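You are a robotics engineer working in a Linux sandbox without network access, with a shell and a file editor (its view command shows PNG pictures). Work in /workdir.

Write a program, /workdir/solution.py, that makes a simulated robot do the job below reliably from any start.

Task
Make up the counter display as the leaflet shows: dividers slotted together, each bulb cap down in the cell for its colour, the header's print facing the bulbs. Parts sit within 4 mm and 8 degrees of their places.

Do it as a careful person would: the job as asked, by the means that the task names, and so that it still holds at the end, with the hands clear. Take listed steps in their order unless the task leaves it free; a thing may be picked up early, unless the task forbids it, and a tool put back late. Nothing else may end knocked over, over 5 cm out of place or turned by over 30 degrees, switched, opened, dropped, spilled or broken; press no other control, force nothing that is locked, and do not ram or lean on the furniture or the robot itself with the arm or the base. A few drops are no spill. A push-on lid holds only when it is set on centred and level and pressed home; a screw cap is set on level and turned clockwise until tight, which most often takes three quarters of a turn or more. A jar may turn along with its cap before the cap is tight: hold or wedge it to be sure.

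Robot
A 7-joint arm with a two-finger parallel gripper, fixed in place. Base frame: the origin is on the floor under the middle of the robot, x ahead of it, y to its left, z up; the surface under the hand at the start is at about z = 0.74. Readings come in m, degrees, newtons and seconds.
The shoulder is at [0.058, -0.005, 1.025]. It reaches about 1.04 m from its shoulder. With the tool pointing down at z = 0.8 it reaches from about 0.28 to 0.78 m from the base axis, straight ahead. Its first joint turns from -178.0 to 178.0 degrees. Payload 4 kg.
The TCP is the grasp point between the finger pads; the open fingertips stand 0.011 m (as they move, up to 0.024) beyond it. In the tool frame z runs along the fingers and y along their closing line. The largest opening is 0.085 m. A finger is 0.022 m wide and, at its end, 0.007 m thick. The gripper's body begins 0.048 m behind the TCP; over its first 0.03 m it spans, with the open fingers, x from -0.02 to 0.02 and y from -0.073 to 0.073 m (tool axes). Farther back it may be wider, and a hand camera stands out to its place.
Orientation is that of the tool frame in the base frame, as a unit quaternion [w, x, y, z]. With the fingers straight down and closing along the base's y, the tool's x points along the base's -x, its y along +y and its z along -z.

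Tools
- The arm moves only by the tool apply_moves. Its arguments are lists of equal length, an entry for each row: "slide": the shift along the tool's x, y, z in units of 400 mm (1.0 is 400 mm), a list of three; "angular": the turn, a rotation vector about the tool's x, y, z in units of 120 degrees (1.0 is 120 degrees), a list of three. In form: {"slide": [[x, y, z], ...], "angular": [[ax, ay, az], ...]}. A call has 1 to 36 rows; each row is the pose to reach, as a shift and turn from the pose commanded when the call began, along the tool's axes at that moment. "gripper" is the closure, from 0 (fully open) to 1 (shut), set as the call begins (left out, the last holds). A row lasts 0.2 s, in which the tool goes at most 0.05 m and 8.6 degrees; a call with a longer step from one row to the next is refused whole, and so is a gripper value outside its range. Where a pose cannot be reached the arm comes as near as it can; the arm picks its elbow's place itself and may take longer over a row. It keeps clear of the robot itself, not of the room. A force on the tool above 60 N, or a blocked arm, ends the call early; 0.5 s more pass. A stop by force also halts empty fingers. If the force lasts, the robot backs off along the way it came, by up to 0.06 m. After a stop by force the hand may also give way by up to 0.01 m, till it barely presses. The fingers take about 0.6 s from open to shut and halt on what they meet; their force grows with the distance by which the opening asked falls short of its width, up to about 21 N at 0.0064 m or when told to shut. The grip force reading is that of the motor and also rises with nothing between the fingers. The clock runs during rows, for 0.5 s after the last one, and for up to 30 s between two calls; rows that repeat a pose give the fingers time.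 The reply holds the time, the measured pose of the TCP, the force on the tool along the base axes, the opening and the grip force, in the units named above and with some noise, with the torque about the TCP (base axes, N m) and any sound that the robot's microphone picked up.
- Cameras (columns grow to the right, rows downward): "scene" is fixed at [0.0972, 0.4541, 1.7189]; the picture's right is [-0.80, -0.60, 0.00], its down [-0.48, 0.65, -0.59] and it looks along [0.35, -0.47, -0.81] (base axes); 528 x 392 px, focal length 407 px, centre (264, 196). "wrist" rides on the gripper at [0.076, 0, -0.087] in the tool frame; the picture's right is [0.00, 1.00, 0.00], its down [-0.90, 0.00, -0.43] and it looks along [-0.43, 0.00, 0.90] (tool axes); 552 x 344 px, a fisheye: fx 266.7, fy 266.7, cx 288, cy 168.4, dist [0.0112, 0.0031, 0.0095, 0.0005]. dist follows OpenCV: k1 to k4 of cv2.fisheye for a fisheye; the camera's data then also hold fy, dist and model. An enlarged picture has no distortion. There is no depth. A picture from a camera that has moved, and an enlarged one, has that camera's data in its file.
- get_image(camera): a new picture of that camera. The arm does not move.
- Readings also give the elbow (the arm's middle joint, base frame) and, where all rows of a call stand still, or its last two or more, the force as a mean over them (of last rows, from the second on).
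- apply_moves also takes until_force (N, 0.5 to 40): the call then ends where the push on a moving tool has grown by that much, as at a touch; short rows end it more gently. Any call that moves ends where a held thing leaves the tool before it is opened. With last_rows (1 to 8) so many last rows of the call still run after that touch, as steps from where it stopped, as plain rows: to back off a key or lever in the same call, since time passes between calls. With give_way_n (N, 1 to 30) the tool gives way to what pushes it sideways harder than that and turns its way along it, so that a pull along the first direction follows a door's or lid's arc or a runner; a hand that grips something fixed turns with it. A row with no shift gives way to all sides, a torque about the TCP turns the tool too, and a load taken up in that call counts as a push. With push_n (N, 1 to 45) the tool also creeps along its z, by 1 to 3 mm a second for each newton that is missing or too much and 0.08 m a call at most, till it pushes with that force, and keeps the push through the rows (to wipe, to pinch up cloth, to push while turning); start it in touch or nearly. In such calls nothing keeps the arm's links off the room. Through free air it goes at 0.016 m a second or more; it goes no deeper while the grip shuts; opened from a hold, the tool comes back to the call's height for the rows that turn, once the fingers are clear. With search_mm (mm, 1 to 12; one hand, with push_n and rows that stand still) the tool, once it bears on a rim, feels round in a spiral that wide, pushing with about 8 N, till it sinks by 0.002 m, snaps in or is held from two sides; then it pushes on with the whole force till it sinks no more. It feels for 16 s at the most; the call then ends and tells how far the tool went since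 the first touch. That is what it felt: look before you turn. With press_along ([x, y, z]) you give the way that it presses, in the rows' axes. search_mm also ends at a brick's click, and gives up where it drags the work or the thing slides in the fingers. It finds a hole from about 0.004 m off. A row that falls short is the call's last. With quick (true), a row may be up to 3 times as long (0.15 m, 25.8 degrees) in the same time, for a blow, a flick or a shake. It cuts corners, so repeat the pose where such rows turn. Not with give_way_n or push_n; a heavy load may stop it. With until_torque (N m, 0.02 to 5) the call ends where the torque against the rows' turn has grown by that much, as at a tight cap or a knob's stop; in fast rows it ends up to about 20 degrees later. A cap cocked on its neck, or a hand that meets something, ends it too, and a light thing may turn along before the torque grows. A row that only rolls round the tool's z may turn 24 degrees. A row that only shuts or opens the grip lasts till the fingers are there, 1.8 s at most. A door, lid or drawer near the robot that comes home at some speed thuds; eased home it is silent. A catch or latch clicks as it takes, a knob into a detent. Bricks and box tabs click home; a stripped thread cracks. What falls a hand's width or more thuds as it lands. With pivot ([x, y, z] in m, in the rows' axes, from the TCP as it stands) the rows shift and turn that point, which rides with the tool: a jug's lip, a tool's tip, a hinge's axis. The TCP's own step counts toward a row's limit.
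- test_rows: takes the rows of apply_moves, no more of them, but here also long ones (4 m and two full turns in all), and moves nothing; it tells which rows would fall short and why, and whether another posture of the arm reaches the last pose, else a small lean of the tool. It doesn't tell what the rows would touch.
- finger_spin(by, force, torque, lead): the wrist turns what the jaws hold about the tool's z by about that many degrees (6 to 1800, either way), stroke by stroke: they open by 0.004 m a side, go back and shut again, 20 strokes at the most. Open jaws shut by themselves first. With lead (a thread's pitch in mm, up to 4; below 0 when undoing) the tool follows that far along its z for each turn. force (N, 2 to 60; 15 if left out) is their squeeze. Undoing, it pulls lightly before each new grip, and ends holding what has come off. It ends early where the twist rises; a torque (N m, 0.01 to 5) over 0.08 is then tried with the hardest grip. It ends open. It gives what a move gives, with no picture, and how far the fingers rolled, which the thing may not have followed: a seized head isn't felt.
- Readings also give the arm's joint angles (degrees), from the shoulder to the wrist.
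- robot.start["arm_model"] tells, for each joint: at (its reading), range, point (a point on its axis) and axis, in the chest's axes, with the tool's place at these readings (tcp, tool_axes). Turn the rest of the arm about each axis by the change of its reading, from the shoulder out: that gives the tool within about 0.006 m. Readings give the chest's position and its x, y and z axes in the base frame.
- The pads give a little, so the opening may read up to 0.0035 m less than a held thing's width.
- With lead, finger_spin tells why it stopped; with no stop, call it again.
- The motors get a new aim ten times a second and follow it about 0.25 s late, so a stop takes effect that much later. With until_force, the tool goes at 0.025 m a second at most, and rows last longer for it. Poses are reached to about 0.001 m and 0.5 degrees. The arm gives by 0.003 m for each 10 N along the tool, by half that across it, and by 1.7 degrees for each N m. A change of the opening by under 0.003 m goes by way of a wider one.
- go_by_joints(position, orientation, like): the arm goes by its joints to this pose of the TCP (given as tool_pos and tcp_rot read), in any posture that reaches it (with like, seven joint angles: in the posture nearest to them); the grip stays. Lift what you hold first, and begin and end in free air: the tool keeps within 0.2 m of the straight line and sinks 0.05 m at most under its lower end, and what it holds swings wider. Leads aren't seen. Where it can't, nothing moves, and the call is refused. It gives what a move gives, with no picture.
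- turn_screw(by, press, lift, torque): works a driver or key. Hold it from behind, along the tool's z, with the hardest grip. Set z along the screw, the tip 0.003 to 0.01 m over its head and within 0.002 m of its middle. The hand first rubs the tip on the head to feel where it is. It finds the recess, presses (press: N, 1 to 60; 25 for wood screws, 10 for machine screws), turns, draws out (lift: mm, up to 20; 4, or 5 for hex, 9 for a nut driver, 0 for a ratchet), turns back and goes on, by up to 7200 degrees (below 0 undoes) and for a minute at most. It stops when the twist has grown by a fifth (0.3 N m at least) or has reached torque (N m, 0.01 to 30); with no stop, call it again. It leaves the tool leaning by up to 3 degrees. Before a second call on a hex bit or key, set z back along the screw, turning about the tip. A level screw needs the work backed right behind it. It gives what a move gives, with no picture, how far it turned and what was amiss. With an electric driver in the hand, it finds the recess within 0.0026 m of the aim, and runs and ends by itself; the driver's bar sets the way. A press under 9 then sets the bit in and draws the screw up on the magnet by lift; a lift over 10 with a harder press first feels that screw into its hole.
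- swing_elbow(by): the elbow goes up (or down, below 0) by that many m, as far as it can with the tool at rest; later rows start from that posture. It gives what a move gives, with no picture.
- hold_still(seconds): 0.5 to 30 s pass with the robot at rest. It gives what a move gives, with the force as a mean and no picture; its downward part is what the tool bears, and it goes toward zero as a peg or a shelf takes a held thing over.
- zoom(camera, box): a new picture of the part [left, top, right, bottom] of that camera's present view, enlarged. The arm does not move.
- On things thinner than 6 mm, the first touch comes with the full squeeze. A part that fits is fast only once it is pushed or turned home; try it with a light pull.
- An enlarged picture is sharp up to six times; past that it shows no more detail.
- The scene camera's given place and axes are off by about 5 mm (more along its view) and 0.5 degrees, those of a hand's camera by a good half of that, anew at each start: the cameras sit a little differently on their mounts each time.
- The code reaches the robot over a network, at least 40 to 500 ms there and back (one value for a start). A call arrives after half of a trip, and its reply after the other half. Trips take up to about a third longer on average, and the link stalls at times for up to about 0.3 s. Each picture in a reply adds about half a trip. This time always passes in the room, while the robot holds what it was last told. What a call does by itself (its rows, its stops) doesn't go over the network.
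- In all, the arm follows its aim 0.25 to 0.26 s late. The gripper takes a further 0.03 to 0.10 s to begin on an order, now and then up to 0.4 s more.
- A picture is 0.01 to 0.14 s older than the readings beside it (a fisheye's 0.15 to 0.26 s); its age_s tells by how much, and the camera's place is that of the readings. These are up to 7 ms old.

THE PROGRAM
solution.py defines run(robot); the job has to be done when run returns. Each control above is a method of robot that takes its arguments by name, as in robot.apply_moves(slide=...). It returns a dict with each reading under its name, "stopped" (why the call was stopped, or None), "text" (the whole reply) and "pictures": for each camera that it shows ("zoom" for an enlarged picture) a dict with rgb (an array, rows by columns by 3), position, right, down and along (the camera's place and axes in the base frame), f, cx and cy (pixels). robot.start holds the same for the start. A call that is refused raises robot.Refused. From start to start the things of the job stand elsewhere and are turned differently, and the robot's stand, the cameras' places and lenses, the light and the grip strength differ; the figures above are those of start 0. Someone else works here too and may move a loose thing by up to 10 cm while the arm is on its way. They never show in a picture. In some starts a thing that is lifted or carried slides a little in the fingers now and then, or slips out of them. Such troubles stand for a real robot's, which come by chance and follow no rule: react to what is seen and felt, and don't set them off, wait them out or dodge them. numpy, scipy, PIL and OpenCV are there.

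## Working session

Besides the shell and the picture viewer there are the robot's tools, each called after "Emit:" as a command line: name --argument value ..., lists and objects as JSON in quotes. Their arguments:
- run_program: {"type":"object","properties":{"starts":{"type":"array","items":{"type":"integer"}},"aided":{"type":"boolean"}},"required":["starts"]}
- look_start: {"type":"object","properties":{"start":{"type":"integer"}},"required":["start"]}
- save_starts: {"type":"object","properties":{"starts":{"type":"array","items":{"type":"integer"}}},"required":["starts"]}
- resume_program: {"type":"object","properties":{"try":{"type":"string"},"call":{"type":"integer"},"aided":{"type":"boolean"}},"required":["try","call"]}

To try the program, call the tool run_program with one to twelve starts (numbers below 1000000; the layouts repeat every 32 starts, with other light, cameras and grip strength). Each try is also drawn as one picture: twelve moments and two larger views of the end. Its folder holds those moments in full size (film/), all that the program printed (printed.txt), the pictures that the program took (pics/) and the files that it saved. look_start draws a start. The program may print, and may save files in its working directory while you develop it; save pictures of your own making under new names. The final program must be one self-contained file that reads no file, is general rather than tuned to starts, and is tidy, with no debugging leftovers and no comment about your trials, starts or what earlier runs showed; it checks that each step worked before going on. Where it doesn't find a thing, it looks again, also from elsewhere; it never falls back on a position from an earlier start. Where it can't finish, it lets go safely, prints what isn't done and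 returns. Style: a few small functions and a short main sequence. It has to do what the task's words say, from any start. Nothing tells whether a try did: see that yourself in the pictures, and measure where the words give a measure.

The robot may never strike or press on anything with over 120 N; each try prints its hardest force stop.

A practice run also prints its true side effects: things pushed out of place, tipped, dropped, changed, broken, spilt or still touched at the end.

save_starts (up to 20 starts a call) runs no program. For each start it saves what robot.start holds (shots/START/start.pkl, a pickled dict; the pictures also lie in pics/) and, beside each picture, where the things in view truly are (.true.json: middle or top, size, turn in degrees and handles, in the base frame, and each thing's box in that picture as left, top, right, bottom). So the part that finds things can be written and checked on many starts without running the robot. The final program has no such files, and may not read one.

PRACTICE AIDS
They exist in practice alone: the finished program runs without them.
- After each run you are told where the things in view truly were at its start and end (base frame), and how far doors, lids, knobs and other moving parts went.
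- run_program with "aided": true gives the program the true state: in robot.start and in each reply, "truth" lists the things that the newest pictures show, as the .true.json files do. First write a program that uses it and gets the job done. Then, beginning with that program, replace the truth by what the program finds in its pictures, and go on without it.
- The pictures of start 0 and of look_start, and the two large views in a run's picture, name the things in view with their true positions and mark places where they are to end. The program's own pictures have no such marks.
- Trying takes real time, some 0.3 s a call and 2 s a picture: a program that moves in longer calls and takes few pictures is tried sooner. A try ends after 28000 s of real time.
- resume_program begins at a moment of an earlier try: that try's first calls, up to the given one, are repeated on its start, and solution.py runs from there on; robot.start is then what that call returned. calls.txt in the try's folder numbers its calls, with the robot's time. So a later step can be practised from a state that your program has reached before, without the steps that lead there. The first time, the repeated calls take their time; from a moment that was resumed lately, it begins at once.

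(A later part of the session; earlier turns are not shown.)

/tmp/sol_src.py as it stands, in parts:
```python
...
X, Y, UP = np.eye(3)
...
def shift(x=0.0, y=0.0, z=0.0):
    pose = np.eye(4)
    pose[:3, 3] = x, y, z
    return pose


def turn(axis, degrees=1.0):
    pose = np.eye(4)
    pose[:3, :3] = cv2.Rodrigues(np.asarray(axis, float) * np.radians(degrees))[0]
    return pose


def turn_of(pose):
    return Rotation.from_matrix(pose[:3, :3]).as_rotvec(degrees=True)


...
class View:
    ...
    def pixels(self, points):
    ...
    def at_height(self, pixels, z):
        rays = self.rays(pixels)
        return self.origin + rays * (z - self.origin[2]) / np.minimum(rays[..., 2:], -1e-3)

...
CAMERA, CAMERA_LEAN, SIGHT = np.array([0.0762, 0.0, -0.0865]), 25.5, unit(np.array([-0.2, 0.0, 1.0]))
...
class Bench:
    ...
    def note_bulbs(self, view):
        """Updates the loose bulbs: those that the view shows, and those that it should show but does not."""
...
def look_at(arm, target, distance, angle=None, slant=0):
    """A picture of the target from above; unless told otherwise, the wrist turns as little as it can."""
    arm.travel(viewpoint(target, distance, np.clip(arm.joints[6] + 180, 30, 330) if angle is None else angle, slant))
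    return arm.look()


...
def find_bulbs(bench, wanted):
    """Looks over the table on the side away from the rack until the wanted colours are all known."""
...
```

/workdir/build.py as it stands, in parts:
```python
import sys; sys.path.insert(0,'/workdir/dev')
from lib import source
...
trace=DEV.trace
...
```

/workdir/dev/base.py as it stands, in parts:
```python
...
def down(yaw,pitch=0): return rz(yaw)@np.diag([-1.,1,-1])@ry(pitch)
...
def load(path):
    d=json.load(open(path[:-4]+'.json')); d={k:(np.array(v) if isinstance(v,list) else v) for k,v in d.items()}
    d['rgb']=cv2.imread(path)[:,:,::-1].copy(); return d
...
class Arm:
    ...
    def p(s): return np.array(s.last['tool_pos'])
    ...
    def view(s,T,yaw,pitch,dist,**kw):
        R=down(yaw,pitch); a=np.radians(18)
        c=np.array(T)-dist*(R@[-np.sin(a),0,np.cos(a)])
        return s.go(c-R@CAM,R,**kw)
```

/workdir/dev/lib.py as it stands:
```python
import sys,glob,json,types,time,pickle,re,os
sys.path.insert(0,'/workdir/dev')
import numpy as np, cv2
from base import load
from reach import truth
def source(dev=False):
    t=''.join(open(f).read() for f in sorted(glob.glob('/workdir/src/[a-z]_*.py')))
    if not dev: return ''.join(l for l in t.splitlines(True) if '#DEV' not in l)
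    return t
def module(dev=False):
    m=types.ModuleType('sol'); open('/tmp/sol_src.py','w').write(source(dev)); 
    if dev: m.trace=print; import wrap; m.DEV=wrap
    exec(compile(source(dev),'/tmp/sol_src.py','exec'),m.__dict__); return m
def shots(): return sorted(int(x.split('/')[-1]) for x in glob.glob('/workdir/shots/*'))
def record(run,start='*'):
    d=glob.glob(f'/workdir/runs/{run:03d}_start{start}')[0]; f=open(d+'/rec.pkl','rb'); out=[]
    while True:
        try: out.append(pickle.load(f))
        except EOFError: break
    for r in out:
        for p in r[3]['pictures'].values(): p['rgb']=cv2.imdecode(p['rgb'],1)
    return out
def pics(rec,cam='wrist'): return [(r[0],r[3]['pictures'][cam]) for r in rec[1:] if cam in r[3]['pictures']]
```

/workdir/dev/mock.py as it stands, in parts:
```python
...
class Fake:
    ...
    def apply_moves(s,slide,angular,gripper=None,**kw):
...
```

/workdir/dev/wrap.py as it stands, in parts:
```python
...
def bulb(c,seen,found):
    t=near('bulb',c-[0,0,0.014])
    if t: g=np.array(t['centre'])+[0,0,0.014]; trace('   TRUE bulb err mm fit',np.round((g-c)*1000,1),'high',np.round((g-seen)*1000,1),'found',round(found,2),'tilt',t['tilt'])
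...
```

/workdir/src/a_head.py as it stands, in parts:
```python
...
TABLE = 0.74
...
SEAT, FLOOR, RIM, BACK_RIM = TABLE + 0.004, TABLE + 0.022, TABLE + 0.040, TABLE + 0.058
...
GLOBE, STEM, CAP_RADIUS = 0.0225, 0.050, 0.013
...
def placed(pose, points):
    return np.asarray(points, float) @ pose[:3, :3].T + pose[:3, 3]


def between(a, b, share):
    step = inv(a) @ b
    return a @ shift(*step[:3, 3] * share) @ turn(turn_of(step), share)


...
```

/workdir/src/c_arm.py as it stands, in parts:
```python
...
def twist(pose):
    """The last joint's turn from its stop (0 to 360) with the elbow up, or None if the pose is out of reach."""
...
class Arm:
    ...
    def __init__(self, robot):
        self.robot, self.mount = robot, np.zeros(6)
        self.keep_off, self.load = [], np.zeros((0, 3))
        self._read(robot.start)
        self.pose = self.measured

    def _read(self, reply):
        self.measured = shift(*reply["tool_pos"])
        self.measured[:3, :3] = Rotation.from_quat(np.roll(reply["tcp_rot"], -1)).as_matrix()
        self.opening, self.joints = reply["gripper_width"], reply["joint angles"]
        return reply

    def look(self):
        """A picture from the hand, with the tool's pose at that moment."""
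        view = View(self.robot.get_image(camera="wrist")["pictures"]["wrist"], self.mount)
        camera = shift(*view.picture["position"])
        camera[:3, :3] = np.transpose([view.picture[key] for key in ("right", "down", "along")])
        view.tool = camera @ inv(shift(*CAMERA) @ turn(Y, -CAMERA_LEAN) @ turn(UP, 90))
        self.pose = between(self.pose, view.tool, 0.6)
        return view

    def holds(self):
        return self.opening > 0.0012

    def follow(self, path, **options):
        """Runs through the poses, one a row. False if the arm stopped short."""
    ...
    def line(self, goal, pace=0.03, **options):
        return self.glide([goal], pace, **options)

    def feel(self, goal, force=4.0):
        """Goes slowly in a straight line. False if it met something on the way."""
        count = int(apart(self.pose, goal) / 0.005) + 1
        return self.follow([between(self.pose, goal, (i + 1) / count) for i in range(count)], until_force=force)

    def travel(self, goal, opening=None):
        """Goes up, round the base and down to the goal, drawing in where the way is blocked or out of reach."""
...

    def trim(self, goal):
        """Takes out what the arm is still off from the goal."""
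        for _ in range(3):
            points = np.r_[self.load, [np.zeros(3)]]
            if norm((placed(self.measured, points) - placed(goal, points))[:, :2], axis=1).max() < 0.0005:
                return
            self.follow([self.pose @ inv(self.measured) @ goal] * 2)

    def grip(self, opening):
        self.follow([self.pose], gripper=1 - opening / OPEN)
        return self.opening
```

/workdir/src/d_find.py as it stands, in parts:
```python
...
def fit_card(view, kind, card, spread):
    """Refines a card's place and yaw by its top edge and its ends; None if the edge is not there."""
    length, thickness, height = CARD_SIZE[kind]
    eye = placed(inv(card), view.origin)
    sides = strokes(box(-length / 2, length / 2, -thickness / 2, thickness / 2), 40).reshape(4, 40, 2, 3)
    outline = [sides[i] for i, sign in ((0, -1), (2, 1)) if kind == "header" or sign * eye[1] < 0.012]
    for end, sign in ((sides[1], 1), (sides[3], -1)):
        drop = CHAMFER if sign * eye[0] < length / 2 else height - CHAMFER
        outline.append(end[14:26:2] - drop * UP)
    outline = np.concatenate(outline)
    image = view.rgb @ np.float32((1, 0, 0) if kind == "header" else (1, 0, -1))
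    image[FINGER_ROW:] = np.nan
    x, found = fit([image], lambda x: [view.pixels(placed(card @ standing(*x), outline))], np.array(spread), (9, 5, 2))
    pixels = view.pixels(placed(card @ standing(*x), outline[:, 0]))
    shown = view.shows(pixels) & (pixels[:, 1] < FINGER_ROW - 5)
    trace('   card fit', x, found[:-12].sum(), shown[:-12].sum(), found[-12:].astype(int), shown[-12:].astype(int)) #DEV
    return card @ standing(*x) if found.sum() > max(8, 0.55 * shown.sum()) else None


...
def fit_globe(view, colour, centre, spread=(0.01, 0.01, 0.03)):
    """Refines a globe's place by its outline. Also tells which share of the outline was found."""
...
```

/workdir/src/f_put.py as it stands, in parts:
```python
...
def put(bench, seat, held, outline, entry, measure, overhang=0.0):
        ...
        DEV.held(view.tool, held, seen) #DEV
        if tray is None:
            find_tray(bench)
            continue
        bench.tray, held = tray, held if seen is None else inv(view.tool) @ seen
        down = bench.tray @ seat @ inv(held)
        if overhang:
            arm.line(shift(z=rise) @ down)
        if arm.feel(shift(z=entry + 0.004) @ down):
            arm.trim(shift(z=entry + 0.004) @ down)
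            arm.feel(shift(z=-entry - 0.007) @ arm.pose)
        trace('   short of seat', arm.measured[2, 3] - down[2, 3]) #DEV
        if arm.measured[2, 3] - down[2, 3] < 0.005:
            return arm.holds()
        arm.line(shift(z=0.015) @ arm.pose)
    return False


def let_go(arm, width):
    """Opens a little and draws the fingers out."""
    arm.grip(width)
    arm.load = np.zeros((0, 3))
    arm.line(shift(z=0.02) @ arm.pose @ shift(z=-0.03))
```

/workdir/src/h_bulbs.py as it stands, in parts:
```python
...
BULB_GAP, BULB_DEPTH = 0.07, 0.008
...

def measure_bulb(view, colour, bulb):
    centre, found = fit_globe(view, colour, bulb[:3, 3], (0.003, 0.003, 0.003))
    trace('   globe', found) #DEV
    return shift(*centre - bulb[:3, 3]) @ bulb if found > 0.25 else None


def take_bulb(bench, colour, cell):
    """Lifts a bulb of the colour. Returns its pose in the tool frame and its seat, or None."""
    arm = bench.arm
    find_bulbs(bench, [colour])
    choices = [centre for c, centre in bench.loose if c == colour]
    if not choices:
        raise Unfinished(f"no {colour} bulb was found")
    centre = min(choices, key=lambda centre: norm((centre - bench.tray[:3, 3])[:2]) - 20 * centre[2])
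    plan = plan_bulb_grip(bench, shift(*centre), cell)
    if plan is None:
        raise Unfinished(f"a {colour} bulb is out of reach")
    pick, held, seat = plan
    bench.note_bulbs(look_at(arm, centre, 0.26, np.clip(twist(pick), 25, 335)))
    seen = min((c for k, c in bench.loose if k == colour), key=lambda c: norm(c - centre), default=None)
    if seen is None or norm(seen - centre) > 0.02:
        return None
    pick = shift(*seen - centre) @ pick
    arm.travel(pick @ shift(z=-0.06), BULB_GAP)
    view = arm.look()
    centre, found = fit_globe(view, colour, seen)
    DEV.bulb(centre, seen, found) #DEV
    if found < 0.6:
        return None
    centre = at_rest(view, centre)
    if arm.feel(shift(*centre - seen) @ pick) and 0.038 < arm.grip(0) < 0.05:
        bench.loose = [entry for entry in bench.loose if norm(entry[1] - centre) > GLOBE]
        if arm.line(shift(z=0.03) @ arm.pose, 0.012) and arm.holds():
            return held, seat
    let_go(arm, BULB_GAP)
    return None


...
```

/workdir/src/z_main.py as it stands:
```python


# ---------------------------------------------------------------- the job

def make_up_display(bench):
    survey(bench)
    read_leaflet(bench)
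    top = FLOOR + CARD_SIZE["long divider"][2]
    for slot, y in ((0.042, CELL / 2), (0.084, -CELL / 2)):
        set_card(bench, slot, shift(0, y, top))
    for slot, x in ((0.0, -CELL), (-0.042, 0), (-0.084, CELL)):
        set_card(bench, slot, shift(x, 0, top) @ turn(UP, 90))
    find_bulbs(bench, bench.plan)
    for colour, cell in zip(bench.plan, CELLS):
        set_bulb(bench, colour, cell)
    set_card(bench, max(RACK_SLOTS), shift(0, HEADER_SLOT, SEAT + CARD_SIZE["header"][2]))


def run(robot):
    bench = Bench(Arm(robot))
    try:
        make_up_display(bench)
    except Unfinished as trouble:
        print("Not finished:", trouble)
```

```bash
cd /workdir; cat > dev/t_b.py <<'E'
from lib import *
np.set_printoptions(precision=2,suppress=True,linewidth=200)
S=module(); globals().update({k:v for k,v in vars(S).items() if not k.startswith('__') and k!='truth'})
rec=record(12)
def meas(r):
    m=shift(*r['tool_pos']); m[:3,:3]=Rotation.from_quat(np.roll(r['tcp_rot'],-1)).as_matrix(); return m
def camtool(p):
    c=shift(*p['position']); c[:3,:3]=np.transpose([p[k] for k in('right','down','along')]); return c@inv(shift(*CAMERA)@turn(Y,-CAMERA_LEAN)@turn(UP,90))
cmd=meas(rec[0][3]); last=cmd
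for n,name,kw,r in rec[1:]:
    if name=='apply_moves':
        last=meas(r); cmd=cmd@shift(*np.array(kw['slide'][-1])*.4)@turn(kw['angular'][-1],120)
        if r['stopped']: cmd=last; print(n,'stop')
    else:
        c=camtool(r['pictures']['wrist']); print(n,'reading-cmd',(last-cmd)[:3,3]*1000,'cam-cmd',(c-cmd)[:3,3]*1000,'reading-cam',(last-c)[:3,3]*1000,turn_of(inv(cmd)@last),turn_of(inv(cmd)@c))
print(rec[106][3]['pictures']['wrist']['position'],rec[105][3]['text'])
E
python dev/t_b.py
```

```text
2 reading-cmd [ 0.14  0.62 -1.09] cam-cmd [-0.19 -0.33 -1.39] reading-cam [0.33 0.95 0.3 ] [ 0.04 -0.11  0.15] [-0.01 -0.07  0.14]
4 reading-cmd [ 0.29  0.47 -0.02] cam-cmd [ 0.11 -0.39 -0.38] reading-cam [0.18 0.86 0.36] [ 0.15  0.02 -0.1 ] [ 0.15  0.02 -0.18]
6 reading-cmd [ 0.16  0.63 -0.32] cam-cmd [ 0.56 -0.2  -0.41] reading-cam [-0.4   0.83  0.1 ] [-0.16  0.14 -0.05] [-0.17  0.18 -0.  ]
8 reading-cmd [ 0.13 -0.29 -0.34] cam-cmd [ 0.05 -0.64 -0.17] reading-cam [ 0.08  0.35 -0.18] [0.14 0.12 0.06] [ 0.08  0.11 -0.03]
10 reading-cmd [ 0.1   0.66 -0.24] cam-cmd [ 0.15  0.36 -0.2 ] reading-cam [-0.04  0.3  -0.04] [-0.07 -0.01  0.24] [0.02 0.03 0.18]
12 reading-cmd [ 0.26 -0.52  0.16] cam-cmd [-0.03 -0.98  0.09] reading-cam [0.29 0.46 0.08] [0.14 0.11 0.23] [0.09 0.1  0.11]
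14 reading-cmd [ 0.78 -0.58 -0.31] cam-cmd [ 0.89 -0.75 -0.19] reading-cam [-0.1   0.17 -0.13] [-0.08  0.04  0.1 ] [-0.06  0.01 -0.  ]
16 reading-cmd [ 1.22 -0.57 -0.71] cam-cmd [ 1.03 -0.75 -0.48] reading-cam [ 0.2   0.18 -0.23] [0.08 0.1  0.16] [0.1  0.15 0.  ]
21 reading-cmd [0.68 0.54 0.07] cam-cmd [ 0.96 -0.06  0.05] reading-cam [-0.28  0.6   0.02] [-0.18 -0.14  0.01] [-0.14 -0.11 -0.02]
26 stop
30 reading-cmd [-1.96  0.24  0.04] cam-cmd [-2.01 -0.28 -0.21] reading-cam [0.05 0.51 0.26] [-0.06  0.1  -0.21] [ 0.01  0.05 -0.25]
32 reading-cmd [-1.68  0.14  0.42] cam-cmd [-1.64 -0.29  0.44] reading-cam [-0.04  0.43 -0.02] [-0.02 -0.08 -0.07] [-0.02 -0.06 -0.13]
37 reading-cmd [-0.57 -0.21 -0.54] cam-cmd [-0.55 -0.24 -0.51] reading-cam [-0.03  0.03 -0.03] [-0.18 -0.05 -0.26] [-0.09 -0.07 -0.31]
39 stop
43 reading-cmd [-0.65 -0.07 -0.06] cam-cmd [-0.54 -0.01  0.31] reading-cam [-0.11 -0.06 -0.37] [ 0.08 -0.08 -0.02] [ 0.03 -0.12  0.01]
45 reading-cmd [-0.18  0.72  0.62] cam-cmd [-0.18  0.3   0.98] reading-cam [-0.    0.42 -0.36] [ 0.1   0.01 -0.23] [ 0.06  0.04 -0.21]
50 reading-cmd [ 0.89 -0.34  0.85] cam-cmd [ 1.23 -0.79  0.6 ] reading-cam [-0.34  0.45  0.25] [ 0.22 -0.04 -0.06] [ 0.2  -0.08 -0.13]
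52 stop
56 reading-cmd [1.44 0.4  0.14] cam-cmd [ 1.55 -0.21  0.2 ] reading-cam [-0.11  0.61 -0.06] [0.17 0.16 0.53] [0.2  0.11 0.46]
58 reading-cmd [1.34 0.25 1.05] cam-cmd [1.35 0.17 1.3 ] reading-cam [-0.01  0.08 -0.25] [0.2  0.31 0.48] [0.24 0.26 0.47]
63 reading-cmd [-0.84  0.5  -1.13] cam-cmd [-0.51 -0.39 -0.83] reading-cam [-0.32  0.9  -0.3 ] [ 0.07 -0.07  0.31] [ 0.04 -0.04  0.19]
68 stop
72 reading-cmd [-0.44  0.25  0.04] cam-cmd [-0.19 -0.04 -0.1 ] reading-cam [-0.25  0.29  0.14] [ 0.08 -0.08  0.2 ] [0.05 0.03 0.16]
74 reading-cmd [-0.14 -0.63  0.44] cam-cmd [-0.06 -0.84  0.77] reading-cam [-0.08  0.21 -0.33] [-0.05  0.1  -0.03] [-0.02  0.07 -0.03]
79 reading-cmd [-1.36  0.31 -0.52] cam-cmd [-1.15 -0.39 -0.22] reading-cam [-0.21  0.69 -0.29] [-0.29  0.11 -0.02] [-0.23  0.07 -0.  ]
84 stop
88 reading-cmd [-0.61 -1.37 -2.21] cam-cmd [-1.32 -2.5  -2.37] reading-cam [0.71 1.13 0.16] [ 0.36  0.31 -0.03] [ 0.33  0.27 -0.03]
90 reading-cmd [-1.96 -1.43 -3.  ] cam-cmd [-1.77 -1.96 -3.04] reading-cam [-0.19  0.53  0.04] [ 0.59  0.11 -0.02] [ 0.54  0.08 -0.15]
92 reading-cmd [ 0.05 -2.39  0.27] cam-cmd [-0.05 -2.92  0.23] reading-cam [0.11 0.53 0.05] [0.12 0.47 0.1 ] [0.14 0.49 0.07]
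95 reading-cmd [-2.05 -1.31 -3.22] cam-cmd [-2.39 -1.53 -3.06] reading-cam [ 0.34  0.21 -0.15] [-0.45 -0.35 -0.03] [-0.44 -0.34 -0.07]
97 reading-cmd [-1.37 -1.4  -3.32] cam-cmd [-2.04 -2.11 -3.02] reading-cam [ 0.66  0.71 -0.3 ] [-0.25 -0.24  0.36] [-0.18 -0.22  0.35]
99 reading-cmd [-0.34 -1.37 -1.59] cam-cmd [-0.45 -2.35 -1.68] reading-cam [0.11 0.98 0.08] [-0.24 -0.42  0.3 ] [-0.31 -0.38  0.28]
101 reading-cmd [-1.65 -0.67 -1.65] cam-cmd [-1.67 -1.12 -1.91] reading-cam [0.02 0.45 0.26] [-0.04 -0.56  0.36] [ 0.03 -0.48  0.26]
106 reading-cmd [ 0.88 -0.89  1.4 ] cam-cmd [ 1.01 -1.49  1.58] reading-cam [-0.13  0.6  -0.18] [ 0.2  -0.33  0.26] [ 0.21 -0.32  0.3 ]
109 stop
112 reading-cmd [ 0.63 -0.13  0.13] cam-cmd [ 0.61 -0.82  0.01] reading-cam [0.02 0.69 0.12] [-0.    0.    0.05] [-0.06  0.01 -0.04]
117 stop
120 reading-cmd [-0.18 -0.14  0.03] cam-cmd [-0.31 -0.82 -0.33] reading-cam [0.13 0.68 0.36] [-0.21  0.09  0.05] [-0.27  0.05  0.04]
125 stop
128 reading-cmd [-0.5  -0.86  0.45] cam-cmd [-0.39 -1.48  0.32] reading-cam [-0.11  0.62  0.13] [0.15 0.06 0.04] [0.19 0.09 0.04]
133 stop
136 reading-cmd [ 0.77 -0.53  0.12] cam-cmd [ 0.75 -1.16 -0.02] reading-cam [0.02 0.63 0.14] [-0.26 -0.02  0.05] [-0.26  0.03  0.06]
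138 stop
[0.66 0.04 0.98] clock: 247.7
tool_pos: [0.6086, 0.0896, 0.8924]
tcp_rot: [0.001, 0.925, -0.379, -0.001]
force: [-0.7, -0.7, 0.1]
torque: [-0.03, -0.01, 0.0]
gripper_width: 0.0448
grip_force: 20.7
joint angles: [11.2, 40.9, 3.8, 75.8, -2.7, 63.6, -51.8]
elbow: [0.3313, 0.048, 1.3421]
joints allow a turn about the tool's z of: [160.0, -260.0]
chest position: [0.0001, 0.0001, 1.0249]
chest axes: [[1.0, 0.0, 0.0], [0.0, 1.0, 0.0], [0.0, 0.0, 1.0]]
```

```bash
cd /workdir; cat > dev/t_b.py <<'E'
from lib import *
np.set_printoptions(precision=2,suppress=True,linewidth=200,floatmode='fixed',sign=' ')
S=module(); globals().update({k:v for k,v in vars(S).items() if not k.startswith('__') and k!='truth'})
def meas(r):
    m=shift(*r['tool_pos']); m[:3,:3]=Rotation.from_quat(np.roll(r['tcp_rot'],-1)).as_matrix(); return m
rec=record(12)
last=meas(rec[0][3]); j=np.array(rec[0][3]['joint angles'])
for n,name,kw,r in rec[1:]:
    if name=='apply_moves':
        m=meas(r); d=last[:3,:3]@np.array(kw['slide'][-1])*400; a=last[:3,:3]@np.array(kw['angular'][-1])*120
        if norm(d[:2])<3 and not r['stopped']: print(n,'cmd',d,a,'got',(m-last)[:3,3]*1000,last[:3,:3]@turn_of(inv(last)@m),np.array(r['joint angles'])-j)
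        last=m; j=np.array(r['joint angles'])
E
python dev/t_b.py
```

```text
17 cmd [ -0.34  -1.74 -44.71] [-0.08 -0.06  0.31] got [ -1.50  -1.80 -43.90] [-0.24 -0.08  0.32] [ 0.10  2.70  1.10  2.70  1.00 -5.10 -0.70]
18 cmd [ 0.00  0.00  0.00] [-0.00 -0.00 -0.00] got [ 0.10  0.20  0.50] [ 0.08 -0.08  0.00] [ 0.00  0.00  0.00  0.00  0.00 -0.10 -0.10]
19 cmd [-0.04  0.04 30.00] [ 0.00 -0.00 -0.00] got [  0.10   0.90  29.80] [ 0.00  0.00 -0.00] [ 0.10 -2.00 -0.40 -1.50 -0.80  3.40  0.70]
22 cmd [  0.72  -1.41 -44.51] [ 0.12  0.12 -0.38] got [  1.00  -1.50 -44.80] [ 0.08  0.08 -0.57] [ 1.00  3.60  2.00  2.30  1.90 -5.80 -1.90]
23 cmd [-0.12 -0.70 -0.08] [ 0.16  0.16  0.20] got [-1.10 -1.20 -0.20] [ 0.32  0.32  0.57] [-0.60  0.20 -0.40 -0.10 -0.20  0.30  1.00]
24 cmd [ 0.98  0.50  0.12] [-0.16 -0.16 -0.37] got [ 1.50  0.90  0.00] [ 0.08  0.08 -0.57] [ 0.20  0.10  0.10 -0.30 -0.20  0.10 -0.50]
25 cmd [-0.52 -0.40  0.12] [-0.24 -0.24  0.20] got [-0.10 -0.50 -0.20] [-0.49 -0.32  0.00] [ 0.30 -0.20  0.30  0.30  0.40 -0.30 -0.40]
27 cmd [ 0.00 -0.00 -0.00] [ 0.00 -0.00  0.00] got [ 0.10  0.00 -0.10] [ 0.00 -0.00  0.00] [ 0.00  0.00  0.00  0.00  0.00  0.00  0.00]
28 cmd [-0.04  0.13 50.00] [ 0.00 -0.00  0.00] got [-0.70  0.20 50.30] [ 0.08 -0.08  0.00] [-1.00 -4.30 -2.00 -2.30 -2.50  6.30  2.00]
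34 cmd [-0.00 -0.00 -0.00] [-0.00  0.00  0.00] got [-0.40  0.60  1.60] [ 0.16  0.16  0.03] [-0.20 -0.10 -0.30 -0.20 -0.30  0.20  0.30]
35 cmd [  0.12   0.02  30.00] [-0.00  0.00  0.00] got [ 0.90 -1.00 28.10] [-0.08 -0.24 -0.01] [-0.60 -2.30 -1.20 -0.80 -1.30  3.00  1.90]
38 cmd [ -0.29   1.61 -43.41] [ 0.01  0.04 -0.27] got [ -0.30   1.40 -43.60] [ 0.00  0.16 -0.49] [ 1.90  3.90  2.50  2.50  2.60 -6.30 -2.70]
40 cmd [ 0.00  0.00  0.00] [ 0.00  0.00  0.00] got [ 0.10  0.00  0.00] [ 0.00  0.16  0.00] [ 0.00  0.00  0.00 -0.10  0.00  0.10  0.00]
41 cmd [  0.06   0.00  50.00] [ 0.00  0.00  0.00] got [-0.30 -0.20 50.50] [ 0.00 -0.16  0.00] [-2.00 -4.80 -2.90 -2.50 -3.20  7.10  2.60]
46 cmd [  0.35  -0.64 -45.50] [-0.07 -0.02 -0.00] got [  1.10  -1.70 -46.50] [-0.00 -0.00 -0.00] [ 0.40  3.60  1.50  1.90  1.40 -5.40 -0.90]
47 cmd [ 0.00  0.00  0.00] [ 0.00 -0.00  0.00] got [-0.20  0.30  0.40] [-0.00 -0.00 -0.00] [ 0.00 -0.10 -0.10  0.10  0.00  0.00 -0.10]
48 cmd [ 0.04 -0.04 30.00] [ 0.00 -0.00  0.00] got [-0.50 -0.10 30.30] [-0.00 -0.00 -0.00] [-0.30 -2.40 -0.80 -1.20 -1.10  3.40  0.80]
51 cmd [ -1.29   1.08 -35.96] [-0.13 -0.02 -0.26] got [ -1.50   0.80 -36.50] [ 0.00  0.00 -0.00] [ 0.50  2.90  0.60  2.50  0.50 -5.30 -0.50]
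53 cmd [ 0.00  0.00  0.00] [-0.00  0.00 -0.00] got [ 0.10  0.00 -0.10] [-0.00  0.00 -0.00] [ 0.00  0.00  0.00  0.00  0.00  0.00  0.00]
54 cmd [-0.06  0.12 50.00] [-0.00  0.00 -0.00] got [  0.30   0.60  49.70] [ 0.00 -0.11  0.00] [-0.30 -4.50 -0.60 -2.50 -0.90  6.90  0.70]
59 cmd [ -0.42  -0.44 -45.68] [-0.12 -0.07  0.02] got [  0.30  -0.50 -46.70] [ 0.00 -0.00 -0.00] [ 0.70  3.80  1.80  2.00  1.80 -5.70 -1.30]
60 cmd [ 0.00  0.00  0.00] [-0.00  0.00 -0.00] got [-0.30  0.30  1.30] [-0.49 -0.16 -0.16] [ 0.50 -0.20  0.30  0.00  0.20  0.10 -0.40]
61 cmd [-0.04  0.13 30.00] [ 0.00 -0.00 -0.00] got [ 0.20 -0.10 28.70] [-0.00 -0.16  0.16] [-0.50 -2.40 -1.00 -1.10 -1.20  3.50  1.00]
64 cmd [ -0.28  -0.28 -35.75] [ 0.09  0.09 -0.38] got [  0.40  -1.30 -35.50] [ 0.00 -0.00 -0.46] [ 0.30  3.10  0.70  1.90  0.40 -4.90 -0.70]
65 cmd [-0.55  0.14  0.22] [ 0.11  0.11  0.12] got [-0.10 -0.20  0.50] [ 0.46  0.46 -0.00] [-0.50  0.10 -0.30 -0.40 -0.40  0.60  0.50]
66 cmd [-0.45  0.34 -0.28] [-0.34 -0.34  0.12] got [-1.50  0.50  0.10] [-0.46 -0.46 -0.00] [ 0.50 -0.30  0.30  0.70  0.40 -0.70 -0.50]
67 cmd [ 1.05 -0.16 -0.38] [ 0.11  0.11  0.12] got [ 1.80 -0.20 -1.10] [-0.00  0.00  0.46] [-0.10  0.20 -0.10 -0.30  0.10  0.00  0.40]
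69 cmd [-0.00 -0.00 -0.00] [-0.00 -0.00  0.00] got [ 0.00  0.00  0.00] [-0.00 -0.00  0.00] [ 0.00  0.10  0.00  0.00  0.00  0.10  0.10]
70 cmd [-0.06  0.06 50.00] [-0.00 -0.00  0.00] got [-1.00  0.00 50.30] [-0.00 -0.00  0.00] [-0.40 -4.70 -0.60 -2.20 -0.90  6.90  0.70]
75 cmd [ -0.29   0.16 -45.49] [-0.03  0.03 -0.18] got [ -0.60   1.10 -46.30] [-0.08  0.08 -0.00] [ 1.30  4.00  2.10  1.80  2.00 -5.80 -1.80]
76 cmd [ 0.00  0.00  0.00] [ 0.00  0.00 -0.00] got [ 0.00 -0.20 -0.10] [-0.00 -0.16 -0.16] [ 0.10  0.00  0.10  0.10  0.10 -0.20 -0.10]
77 cmd [-0.08  0.00 30.00] [ 0.00 -0.00 -0.00] got [-0.30 -0.40 30.60] [ 0.08  0.08  0.16] [-0.80 -2.80 -1.40 -1.00 -1.50  3.80  1.20]
80 cmd [  1.08  -0.16 -35.80] [ 0.17  0.05 -0.21] got [  2.20  -0.20 -35.40] [ 0.34  0.35 -0.00] [ 0.10  3.40  0.30  1.30  0.20 -4.40  0.00]
81 cmd [-0.58 -0.61  0.02] [ 0.00 -0.23 -0.24] got [-1.40 -0.40 -0.30] [ 0.34 -0.34 -0.57] [-0.50 -0.20 -0.20  0.50 -0.40 -0.60  0.00]
82 cmd [ 0.82 -0.21  0.32] [-0.34  0.11  0.33] got [ 1.00 -0.90 -0.10] [-0.69  0.11  0.46] [ 0.60  0.00  0.40 -0.20  0.60  0.20 -0.20]
83 cmd [-0.18  0.69  0.42] [ 0.34  0.00 -0.12] got [-0.60  0.90  1.10] [-0.00 -0.00 -0.00] [ 0.10 -0.10  0.00  0.10  0.00  0.00 -0.10]
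85 cmd [-0.00  0.00 -0.00] [-0.00 -0.00 -0.00] got [-0.10  0.10  0.00] [ 0.57 -0.11 -0.46] [-0.40  0.00 -0.30  0.10 -0.40 -0.10  0.10]
86 cmd [-0.10 -0.32 50.00] [-0.00  0.00 -0.00] got [  0.80   0.00  50.70] [ 0.00  0.00 -0.00] [-0.30 -4.60 -0.50 -2.60 -0.70  7.00  0.50]
102 cmd [  0.26   0.19 -59.79] [-0.02  0.14  0.01] got [  0.70   0.00 -59.80] [-0.00 -0.00 -0.00] [ 0.00  3.80 -0.60  3.50 -0.90 -7.10  0.90]
103 cmd [-0.00 -0.00 -0.00] [ 0.00  0.00 -0.00] got [ 0.50 -0.20  0.70] [-0.16  0.02 -0.00] [ 0.20  0.10  0.20 -0.30  0.10  0.20 -0.20]
104 cmd [-0.08  0.01 30.00] [ 0.00 -0.00 -0.00] got [ 0.00 -0.60 29.40] [-0.07  0.09 -0.00] [-0.10 -2.00  0.40 -1.60  0.50  3.50 -0.40]
107 cmd [  2.51  -1.44 -58.37] [ 0.04 -0.09 -0.04] got [  2.00  -1.80 -58.00] [-0.00 -0.00 -0.11] [-0.20  4.30 -0.10  3.30 -0.50 -7.70  0.50]
108 cmd [ 0.37 -0.17 -0.43] [ 0.06 -0.15  0.05] got [-0.10 -0.10 -0.20] [ 0.34 -0.39 -0.00] [-0.20 -0.30 -0.20  0.70 -0.10 -0.80  0.30]
110 cmd [-0.00 -0.00 15.00] [ 0.00  0.00 -0.00] got [  0.60   0.00  15.10] [ 0.00  0.00 -0.00] [ 0.10 -1.20  0.20 -0.80  0.10  1.90 -0.10]
111 cmd [ 0.17 -0.67 60.67] [-0.27  0.24  0.05] got [ 0.20 -0.80 60.70] [-0.27  0.24 -0.00] [ 0.20 -4.00  0.50 -4.60  0.40  8.90 -0.30]
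113 cmd [ -0.44   0.54 -62.21] [ 0.03 -0.02 -0.03] got [ -0.80  -0.40 -61.70] [ 0.00  0.00 -0.00] [ 0.00  4.20 -0.10  4.30 -0.50 -8.50  0.40]
114 cmd [ 0.08  0.54 -0.63] [ 0.00  0.00  0.05] got [ 0.70  0.60 -0.70] [ 0.00  0.00 -0.00] [ 0.10  0.20  0.00 -0.10  0.00  0.00 -0.10]
115 cmd [-0.62 -0.06  0.07] [ 0.00  0.00  0.05] got [-1.20  0.50 -0.10] [ 0.00  0.00 -0.00] [ 0.00 -0.20  0.00  0.30  0.00 -0.20  0.00]
116 cmd [ 0.58 -0.56  0.17] [ 0.00  0.00  0.05] got [ 0.50 -0.80 -0.10] [ 0.00  0.00  0.51] [-0.20  0.10 -0.20 -0.10  0.10  0.10  0.50]
118 cmd [ 0.00 -0.00 15.00] [ 0.00  0.00  0.00] got [ 0.10 -0.20 15.20] [-0.15 -0.06 -0.00] [ 0.10 -1.30  0.10 -0.60  0.00  1.80 -0.10]
119 cmd [-0.19 -0.60 60.07] [-0.15 -0.06 -0.46] got [-0.40 -0.70 59.90] [-0.21  0.09 -0.51] [ 0.30 -4.10  0.70 -4.10  0.30  8.40 -0.80]
121 cmd [  0.02   0.43 -61.82] [ 0.14 -0.09  0.02] got [  0.80   0.40 -61.80] [ 0.27 -0.24  0.00] [-0.20  4.10 -0.30  4.40 -0.70 -8.90  0.50]
122 cmd [-0.80 -0.24 -0.25] [-0.06  0.15  0.04] got [-0.90 -0.90  0.50] [-0.17  0.19 -0.11] [ 0.10  0.10  0.10 -0.10  0.20  0.30 -0.10]
123 cmd [ 0.10  0.66 -0.75] [ 0.11 -0.04  0.15] got [-0.10  0.60 -1.60] [-0.06  0.15  0.11] [ 0.10  0.20  0.00 -0.10  0.00  0.10  0.00]
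124 cmd [ 0.20  0.06  0.85] [ 0.17 -0.19  0.04] got [-0.20  0.10  0.90] [ 0.23 -0.34  0.00] [-0.20 -0.30 -0.10  0.50 -0.20 -0.60  0.20]
126 cmd [-0.00  0.00 15.00] [-0.00 -0.00  0.00] got [-0.60 -0.80 15.20] [-0.00 -0.00  0.00] [ 0.00 -1.30  0.10 -0.60  0.10  1.80  0.00]
127 cmd [-0.20 -0.74 60.25] [-0.06  0.15  0.04] got [-0.10 -0.80 60.50] [-0.00 -0.00  0.00] [ 0.10 -4.30  0.40 -4.00  0.30  8.30 -0.20]
129 cmd [  0.19   1.08 -62.47] [-0.04  0.12  0.03] got [ -0.20   1.50 -62.90] [-0.00 -0.00  0.00] [ 0.10  4.50 -0.20  4.10 -0.60 -8.50  0.30]
130 cmd [ 0.63 -0.47  0.18] [-0.06  0.15  0.05] got [ 0.40 -0.10  0.10] [-0.23  0.34  0.47] [ 0.10  0.30  0.10 -0.70  0.30  0.80  0.30]
131 cmd [ 0.23 -0.37  0.08] [ 0.17 -0.19 -0.42] got [ 0.70 -1.10  0.20] [ 0.23 -0.34 -0.47] [-0.20 -0.20 -0.10  0.50 -0.30 -0.80 -0.10]
132 cmd [-0.47  0.73 -0.12] [-0.06  0.15  0.05] got [-0.50  0.80  0.00] [-0.00 -0.00  0.00] [ 0.10 -0.10  0.10  0.10  0.00  0.00 -0.10]
134 cmd [-0.00  0.00 15.00] [-0.00 -0.00  0.00] got [ 0.70 -0.20 14.90] [-0.34  0.39  0.00] [ 0.20 -0.90  0.30 -1.30  0.20  2.60 -0.30]
135 cmd [ 0.54 -0.32 59.98] [-0.17  0.19  0.05] got [ 0.20 -1.00 60.20] [ 0.00  0.00  0.00] [ 0.10 -4.20  0.40 -4.00  0.30  8.20 -0.20]
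137 cmd [ -0.54   0.58 -61.87] [ 0.12 -0.09  0.04] got [ -0.90   0.50 -62.50] [ 0.00  0.00  0.00] [ 0.00  4.30 -0.20  4.30 -0.50 -8.60  0.40]
139 cmd [-0.00  0.00 15.00] [ 0.00  0.00  0.00] got [-0.70 -1.20 15.50] [ 0.00  0.00  0.00] [ 0.00 -1.40  0.10 -0.40  0.10  1.70  0.00]
```

```bash
cd /workdir; cat > dev/ed.py <<'E'
def sub(f,a,b):
    f='/workdir/'+(f if '/' in f else 'src/'+f); t=open(f).read(); assert t.count(a)==1,(f,a,t.count(a)); open(f,'w').write(t.replace(a,b))
def cut(f,a,b,new):
    f='/workdir/'+(f if '/' in f else 'src/'+f); t=open(f).read(); assert t.count(a)==1,(f,a,t.count(a)); i=t.index(a); j=t.index(b,i+1) if b else len(t); open(f,'w').write(t[:i]+new+t[j:])
E
cat > /tmp/e.py <<'E'
import sys; sys.path.insert(0,'/workdir/dev')
from ed import *
sub('c_arm.py','self.robot, self.mount = robot, np.zeros(6)','self.robot, self.mount, self.bias = robot, np.zeros(6), np.zeros(3)')
sub('c_arm.py','shift(*reply["tool_pos"])','shift(*reply["tool_pos"] + self.bias)')
sub('c_arm.py','''        self.pose = between(self.pose, view.tool, 0.6)
''','''        self.bias += 0.2 * (view.tool - self.measured)[:3, 3].clip(-0.001, 0.001)
        self.pose, self.measured = between(self.pose, view.tool, 0.6), view.tool
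''')
cut('c_arm.py','    def trim','    def grip','''    def trim(self, goal, point):
        """Shifts sideways until a point of the tool frame is where the goal would have it."""
        for _ in range(2):
            x, y, _ = placed(goal, point) - placed(self.measured, point)
            if np.hypot(x, y) > 0.0007:
                self.follow([shift(0.8 * x, 0.8 * y) @ self.pose] * 2)

    def grope(self, force=7.0):
        """Feels round for the opening under a thing that bears on its rim."""
        still = [[0.0, 0.0, 0.0]] * 3
        self._read(self.robot.apply_moves(slide=still, angular=still, push_n=force, search_mm=4,
                                          press_along=list(-self.pose[2, :3])))
        self.pose = self.measured

''')
sub('d_find.py','''        outline.append(end[14:26:2] - drop * UP)''','''        outline.append(end[14:26:2] - drop * UP - 0.001 * sign * X)''')
cut('f_put.py','        if arm.feel(shift(z=entry + 0.004) @ down):','        arm.line(shift(z=0.015)','''        if arm.feel(shift(z=entry + 0.004) @ down):
            arm.trim(shift(z=entry + 0.004) @ down, arm.load[arm.load[:, 2] > arm.load[:, 2].max() - 0.004].mean(0))
            arm.feel(shift(z=-entry - 0.007) @ arm.pose, 6.0)
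        trace('   short of seat', arm.measured[2, 3] - down[2, 3]) #DEV
        if attempt and 0.005 < arm.measured[2, 3] - down[2, 3] < entry:
            arm.grope()
        if arm.measured[2, 3] - down[2, 3] < 0.005:
            return arm.holds()
''')
cut('h_bulbs.py','def measure_bulb','def take_bulb','''def measure_bulb(view, colour, bulb):
    """Finds how far a held bulb has slid along the fingers."""
    centre, found = fit_globe(view, colour, bulb[:3, 3], (0.003, 0.003, 0.003))
    seen = view.at_height(view.pixels(centre), bulb[2, 3])
    trace('   globe', found, 'ray at own height, tool axes', (seen - bulb[:3, 3]) @ view.tool[:3, :3] * 1000, 'free', (centre - bulb[:3, 3]) @ view.tool[:3, :3] * 1000) #DEV
    return bulb if found > 0.25 else None


''')
cut('h_bulbs.py','    bench.note_bulbs(look_at(arm, centre, 0.26','    let_go(arm, BULB_GAP)','''    high = look_at(arm, centre, 0.22, np.clip(twist(pick), 25, 335))
    bench.note_bulbs(high)
    seen = min((c for k, c in bench.loose if k == colour), key=lambda c: norm(c - centre), default=None)
    if seen is None or norm(seen - centre) > 0.02:
        return None
    pick = shift(*seen - centre) @ pick
    arm.travel(pick @ shift(z=-0.06), BULB_GAP)
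    low = arm.look()
    near, found = fit_globe(low, colour, seen)
    pairs = [(high.at_height(high.pixels(seen), z), low.at_height(low.pixels(near), z)) for z in GLOBE_HEIGHTS]
    centre, check = min(pairs, key=lambda pair: norm(pair[0] - pair[1]))
    trace('   pairs', [((a - b) @ low.tool[:3, :3] * 1000).round(1)[:2] for a, b in pairs]) #DEV
    DEV.bulb(centre, check, found) #DEV
    if found < 0.6 or norm(centre - check) > 0.003:
        return None
    centre = (centre + check) / 2
    if arm.feel(shift(*centre - seen) @ pick) and 0.038 < arm.grip(0) < 0.05:
        held = inv(arm.measured) @ shift(*centre - seen) @ pick @ held
        bench.loose = [entry for entry in bench.loose if norm(entry[1] - centre) > GLOBE]
        if arm.line(shift(z=0.03) @ arm.pose, 0.012) and arm.holds():
            return held, seat
''')
sub('a_head.py','HUES = ','GLOBE_HEIGHTS = (TABLE + STEM, SEAT + STEM, TABLE + GLOBE)  # standing on the table, in a hole, lying\nHUES = ')
sub('z_main.py','    find_bulbs(bench, bench.plan)\n','')
E
python /tmp/e.py; python build.py
```

```text
962 lines
```

Emit:
run_program --starts '[0,3,4,5]' --aided true

```text
start 0: the program ran to its end; ended at 565 s after 240 calls; force stops 0; side effects: cd yellow0 is still touched; picture: runs/014_start0/film.png
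truly, at the start (base frame, m): display tray middle [0.551, -0.004, 0.769], turned -90.0 degrees; long divider middle [0.588, 0.308, 0.761], turned -91.0 degrees; long divider middle [0.63, 0.307, 0.761], turned -91.0 degrees; short divider middle [0.462, 0.311, 0.761], turned -91.0 degrees; short divider middle [0.504, 0.31, 0.761], turned -91.0 degrees; short divider middle [0.546, 0.309, 0.761], turned -91.0 degrees; header card middle [0.669, 0.306, 0.823], turned -91.0 degrees; yellow party bulb middle [0.586, -0.468, 0.776], turned -158.0 degrees; blue party bulb middle [0.653, -0.403, 0.776], turned -90.0 degrees; green party bulb middle [0.306, -0.331, 0.776], turned -177.0 degrees; red party bulb middle [0.327, -0.252, 0.776], turned -65.0 degrees; blue party bulb middle [0.475, -0.336, 0.78], turned -90.0 degrees; green party bulb middle [0.369, -0.408, 0.776], turned 4.0 degrees; red party bulb middle [0.475, -0.212, 0.78], turned -90.0 degrees; yellow party bulb middle [0.351, -0.102, 0.776], turned 152.0 degrees; green party bulb middle [0.639, -0.277, 0.776], turned 79.0 degrees
truly, at the end (base frame, m): display tray middle [0.548, -0.002, 0.769], turned -90.0 degrees; long divider middle [0.576, -0.002, 0.775], turned -90.0 degrees; long divider middle [0.514, -0.003, 0.775], turned -90.0 degrees; short divider middle [0.545, -0.064, 0.775], turned -179.0 degrees; short divider middle [0.545, -0.002, 0.775], turned -179.0 degrees; short divider middle [0.545, 0.06, 0.775], turned -180.0 degrees; header card middle [0.669, 0.305, 0.823], turned -92.0 degrees; yellow party bulb middle [0.539, 0.005, 0.981], turned -120.0 degrees; blue party bulb middle [0.545, 0.091, 0.78], turned -45.0 degrees; green party bulb middle [0.545, 0.029, 0.78], turned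 -117.0 degrees; red party bulb middle [0.327, -0.252, 0.776], turned -65.0 degrees; blue party bulb middle [0.606, -0.095, 0.78], turned -60.0 degrees; green party bulb middle [0.369, -0.408, 0.776], turned 4.0 degrees; red party bulb middle [0.606, 0.029, 0.78], turned -89.0 degrees; yellow party bulb middle [0.607, -0.034, 0.78], turned 167.0 degrees; green party bulb middle [0.607, 0.091, 0.78], turned 108.0 degrees
Not finished: a yellow bulb would not go in
calls 240 real s 449

start 3: the program ran to its end; ended at 98 s after 47 calls; force stops 0; side effects: none; picture: runs/014_start3/film.png
truly, at the start (base frame, m): display tray middle [0.447, 0.044, 0.769], turned -7.0 degrees; long divider middle [0.508, 0.342, 0.761], turned -105.0 degrees; long divider middle [0.549, 0.331, 0.761], turned -105.0 degrees; short divider middle [0.387, 0.375, 0.761], turned -105.0 degrees; short divider middle [0.427, 0.364, 0.761], turned -105.0 degrees; short divider middle [0.468, 0.353, 0.761], turned -105.0 degrees; header card middle [0.587, 0.321, 0.823], turned -105.0 degrees; yellow party bulb middle [0.674, -0.347, 0.776], turned -21.0 degrees; blue party bulb middle [0.31, -0.255, 0.776], turned 46.0 degrees; green party bulb middle [0.523, -0.504, 0.776], turned -83.0 degrees; red party bulb middle [0.545, -0.168, 0.776], turned 2.0 degrees; blue party bulb middle [0.632, -0.196, 0.776], turned 166.0 degrees; green party bulb middle [0.419, -0.517, 0.776], turned -169.0 degrees; red party bulb middle [0.657, -0.443, 0.776], turned 70.0 degrees; yellow party bulb middle [0.354, -0.123, 0.776], turned 92.0 degrees; green party bulb middle [0.32, -0.35, 0.776], turned -72.0 degrees
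truly, at the end (base frame, m): display tray middle [0.447, 0.044, 0.769], turned -7.0 degrees; long divider middle [0.508, 0.342, 0.761], turned -105.0 degrees; long divider middle [0.549, 0.331, 0.761], turned -105.0 degrees; short divider middle [0.387, 0.375, 0.761], turned -105.0 degrees; short divider middle [0.453, 0.071, 0.775], turned 173.0 degrees; short divider middle [0.468, 0.353, 0.761], turned -105.0 degrees; header card middle [0.587, 0.321, 0.823], turned -105.0 degrees; yellow party bulb middle [0.674, -0.347, 0.776], turned -21.0 degrees; blue party bulb middle [0.31, -0.255, 0.776], turned 46.0 degrees; green party bulb middle [0.523, -0.504, 0.776], turned -83.0 degrees; red party bulb middle [0.545, -0.168, 0.776], turned 2.0 degrees; blue party bulb middle [0.632, -0.196, 0.776], turned 166.0 degrees; green party bulb middle [0.419, -0.517, 0.776], turned -169.0 degrees; red party bulb middle [0.657, -0.443, 0.776], turned 70.0 degrees; yellow party bulb middle [0.354, -0.123, 0.776], turned 92.0 degrees; green party bulb middle [0.32, -0.35, 0.776], turned -72.0 degrees
Not finished: a long divider could not be taken
calls 47 real s 112

start 4: the program ran to its end; ended at 301 s after 135 calls; force stops 0; side effects: cd red2 is still touched; picture: runs/014_start4/film.png
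truly, at the start (base frame, m): display tray middle [0.335, 0.365, 0.769], turned -36.0 degrees; long divider middle [0.136, 0.588, 0.761], turned -57.0 degrees; long divider middle [0.171, 0.61, 0.761], turned -57.0 degrees; short divider middle [0.03, 0.52, 0.761], turned -57.0 degrees; short divider middle [0.065, 0.543, 0.761], turned -57.0 degrees; short divider middle [0.1, 0.565, 0.761], turned -57.0 degrees; header card middle [0.205, 0.632, 0.823], turned -57.0 degrees; yellow party bulb middle [0.443, 0.495, 0.776], turned 157.0 degrees; blue party bulb middle [0.352, 0.114, 0.776], turned -96.0 degrees; green party bulb middle [0.83, 0.253, 0.776], turned 73.0 degrees; red party bulb middle [0.677, 0.363, 0.776], turned -154.0 degrees; blue party bulb middle [0.573, 0.457, 0.776], turned 129.0 degrees; green party bulb middle [0.455, 0.081, 0.776], turned -55.0 degrees; red party bulb middle [0.662, -0.068, 0.776], turned -72.0 degrees; yellow party bulb middle [0.549, 0.197, 0.78], turned -46.0 degrees; green party bulb middle [0.551, -0.049, 0.776], turned -47.0 degrees
truly, at the end (base frame, m): display tray middle [0.335, 0.366, 0.769], turned -37.0 degrees; long divider middle [0.351, 0.388, 0.775], turned -37.0 degrees; long divider middle [0.314, 0.338, 0.775], turned -37.0 degrees; short divider middle [0.382, 0.327, 0.775], turned -126.0 degrees; short divider middle [0.333, 0.363, 0.775], turned -126.0 degrees; short divider middle [0.283, 0.4, 0.775], turned -127.0 degrees; header card middle [0.205, 0.631, 0.823], turned -58.0 degrees; yellow party bulb middle [0.443, 0.495, 0.776], turned 157.0 degrees; blue party bulb middle [0.352, 0.114, 0.776], turned -96.0 degrees; green party bulb middle [0.83, 0.253, 0.776], turned 73.0 degrees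; red party bulb middle [0.677, 0.363, 0.776], turned -154.0 degrees; blue party bulb middle [0.573, 0.457, 0.776], turned 129.0 degrees; green party bulb middle [0.296, 0.469, 0.78], turned -16.0 degrees; red party bulb middle [0.662, -0.068, 0.776], turned -72.0 degrees; yellow party bulb middle [0.549, 0.197, 0.78], turned -46.0 degrees; green party bulb middle [0.551, -0.049, 0.776], turned -47.0 degrees
Not finished: a red bulb would not go in
calls 135 real s 248

start 5: the program ran to its end; ended at 57 s after 21 calls; force stops 0; side effects: none; picture: runs/014_start5/film.png
truly, at the start (base frame, m): display tray middle [0.461, 0.092, 0.769], turned -91.0 degrees; long divider middle [0.537, 0.397, 0.761], turned -87.0 degrees; long divider middle [0.579, 0.399, 0.761], turned -87.0 degrees; short divider middle [0.412, 0.39, 0.761], turned -87.0 degrees; short divider middle [0.454, 0.393, 0.761], turned -87.0 degrees; short divider middle [0.496, 0.395, 0.761], turned -87.0 degrees; header card middle [0.619, 0.401, 0.823], turned -87.0 degrees; yellow party bulb middle [0.745, -0.208, 0.776], turned 79.0 degrees; blue party bulb middle [0.324, -0.352, 0.776], turned 151.0 degrees; green party bulb middle [0.321, -0.251, 0.776], turned -60.0 degrees; red party bulb middle [0.642, 0.128, 0.776], turned 84.0 degrees; blue party bulb middle [0.475, -0.235, 0.78], turned -91.0 degrees; green party bulb middle [0.71, -0.313, 0.776], turned 20.0 degrees; red party bulb middle [0.371, -0.095, 0.776], turned 28.0 degrees; yellow party bulb middle [0.664, 0.0, 0.776], turned 142.0 degrees; green party bulb middle [0.627, -0.245, 0.776], turned 137.0 degrees
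truly, at the end (base frame, m): display tray middle [0.461, 0.092, 0.769], turned -91.0 degrees; long divider middle [0.551, 0.398, 0.755], turned -87.0 degrees; long divider middle [0.579, 0.399, 0.761], turned -87.0 degrees; short divider middle [0.412, 0.39, 0.761], turned -87.0 degrees; short divider middle [0.454, 0.393, 0.761], turned -87.0 degrees; short divider middle [0.496, 0.395, 0.761], turned -87.0 degrees; header card middle [0.619, 0.401, 0.823], turned -87.0 degrees; yellow party bulb middle [0.745, -0.208, 0.776], turned 79.0 degrees; blue party bulb middle [0.324, -0.352, 0.776], turned 151.0 degrees; green party bulb middle [0.321, -0.251, 0.776], turned -60.0 degrees; red party bulb middle [0.642, 0.128, 0.776], turned 84.0 degrees; red party bulb middle [0.371, -0.095, 0.776], turned 28.0 degrees; yellow party bulb middle [0.664, 0.0, 0.776], turned 142.0 degrees; red party bulb middle [0.294, 0.063, 0.776], turned 20.0 degrees; yellow party bulb middle [0.685, -0.095, 0.776], turned 15.0 degrees; blue party bulb middle [0.296, -0.074, 0.776], turned -84.0 degrees
Not finished: a long divider would not go in
calls 21 real s 71
```

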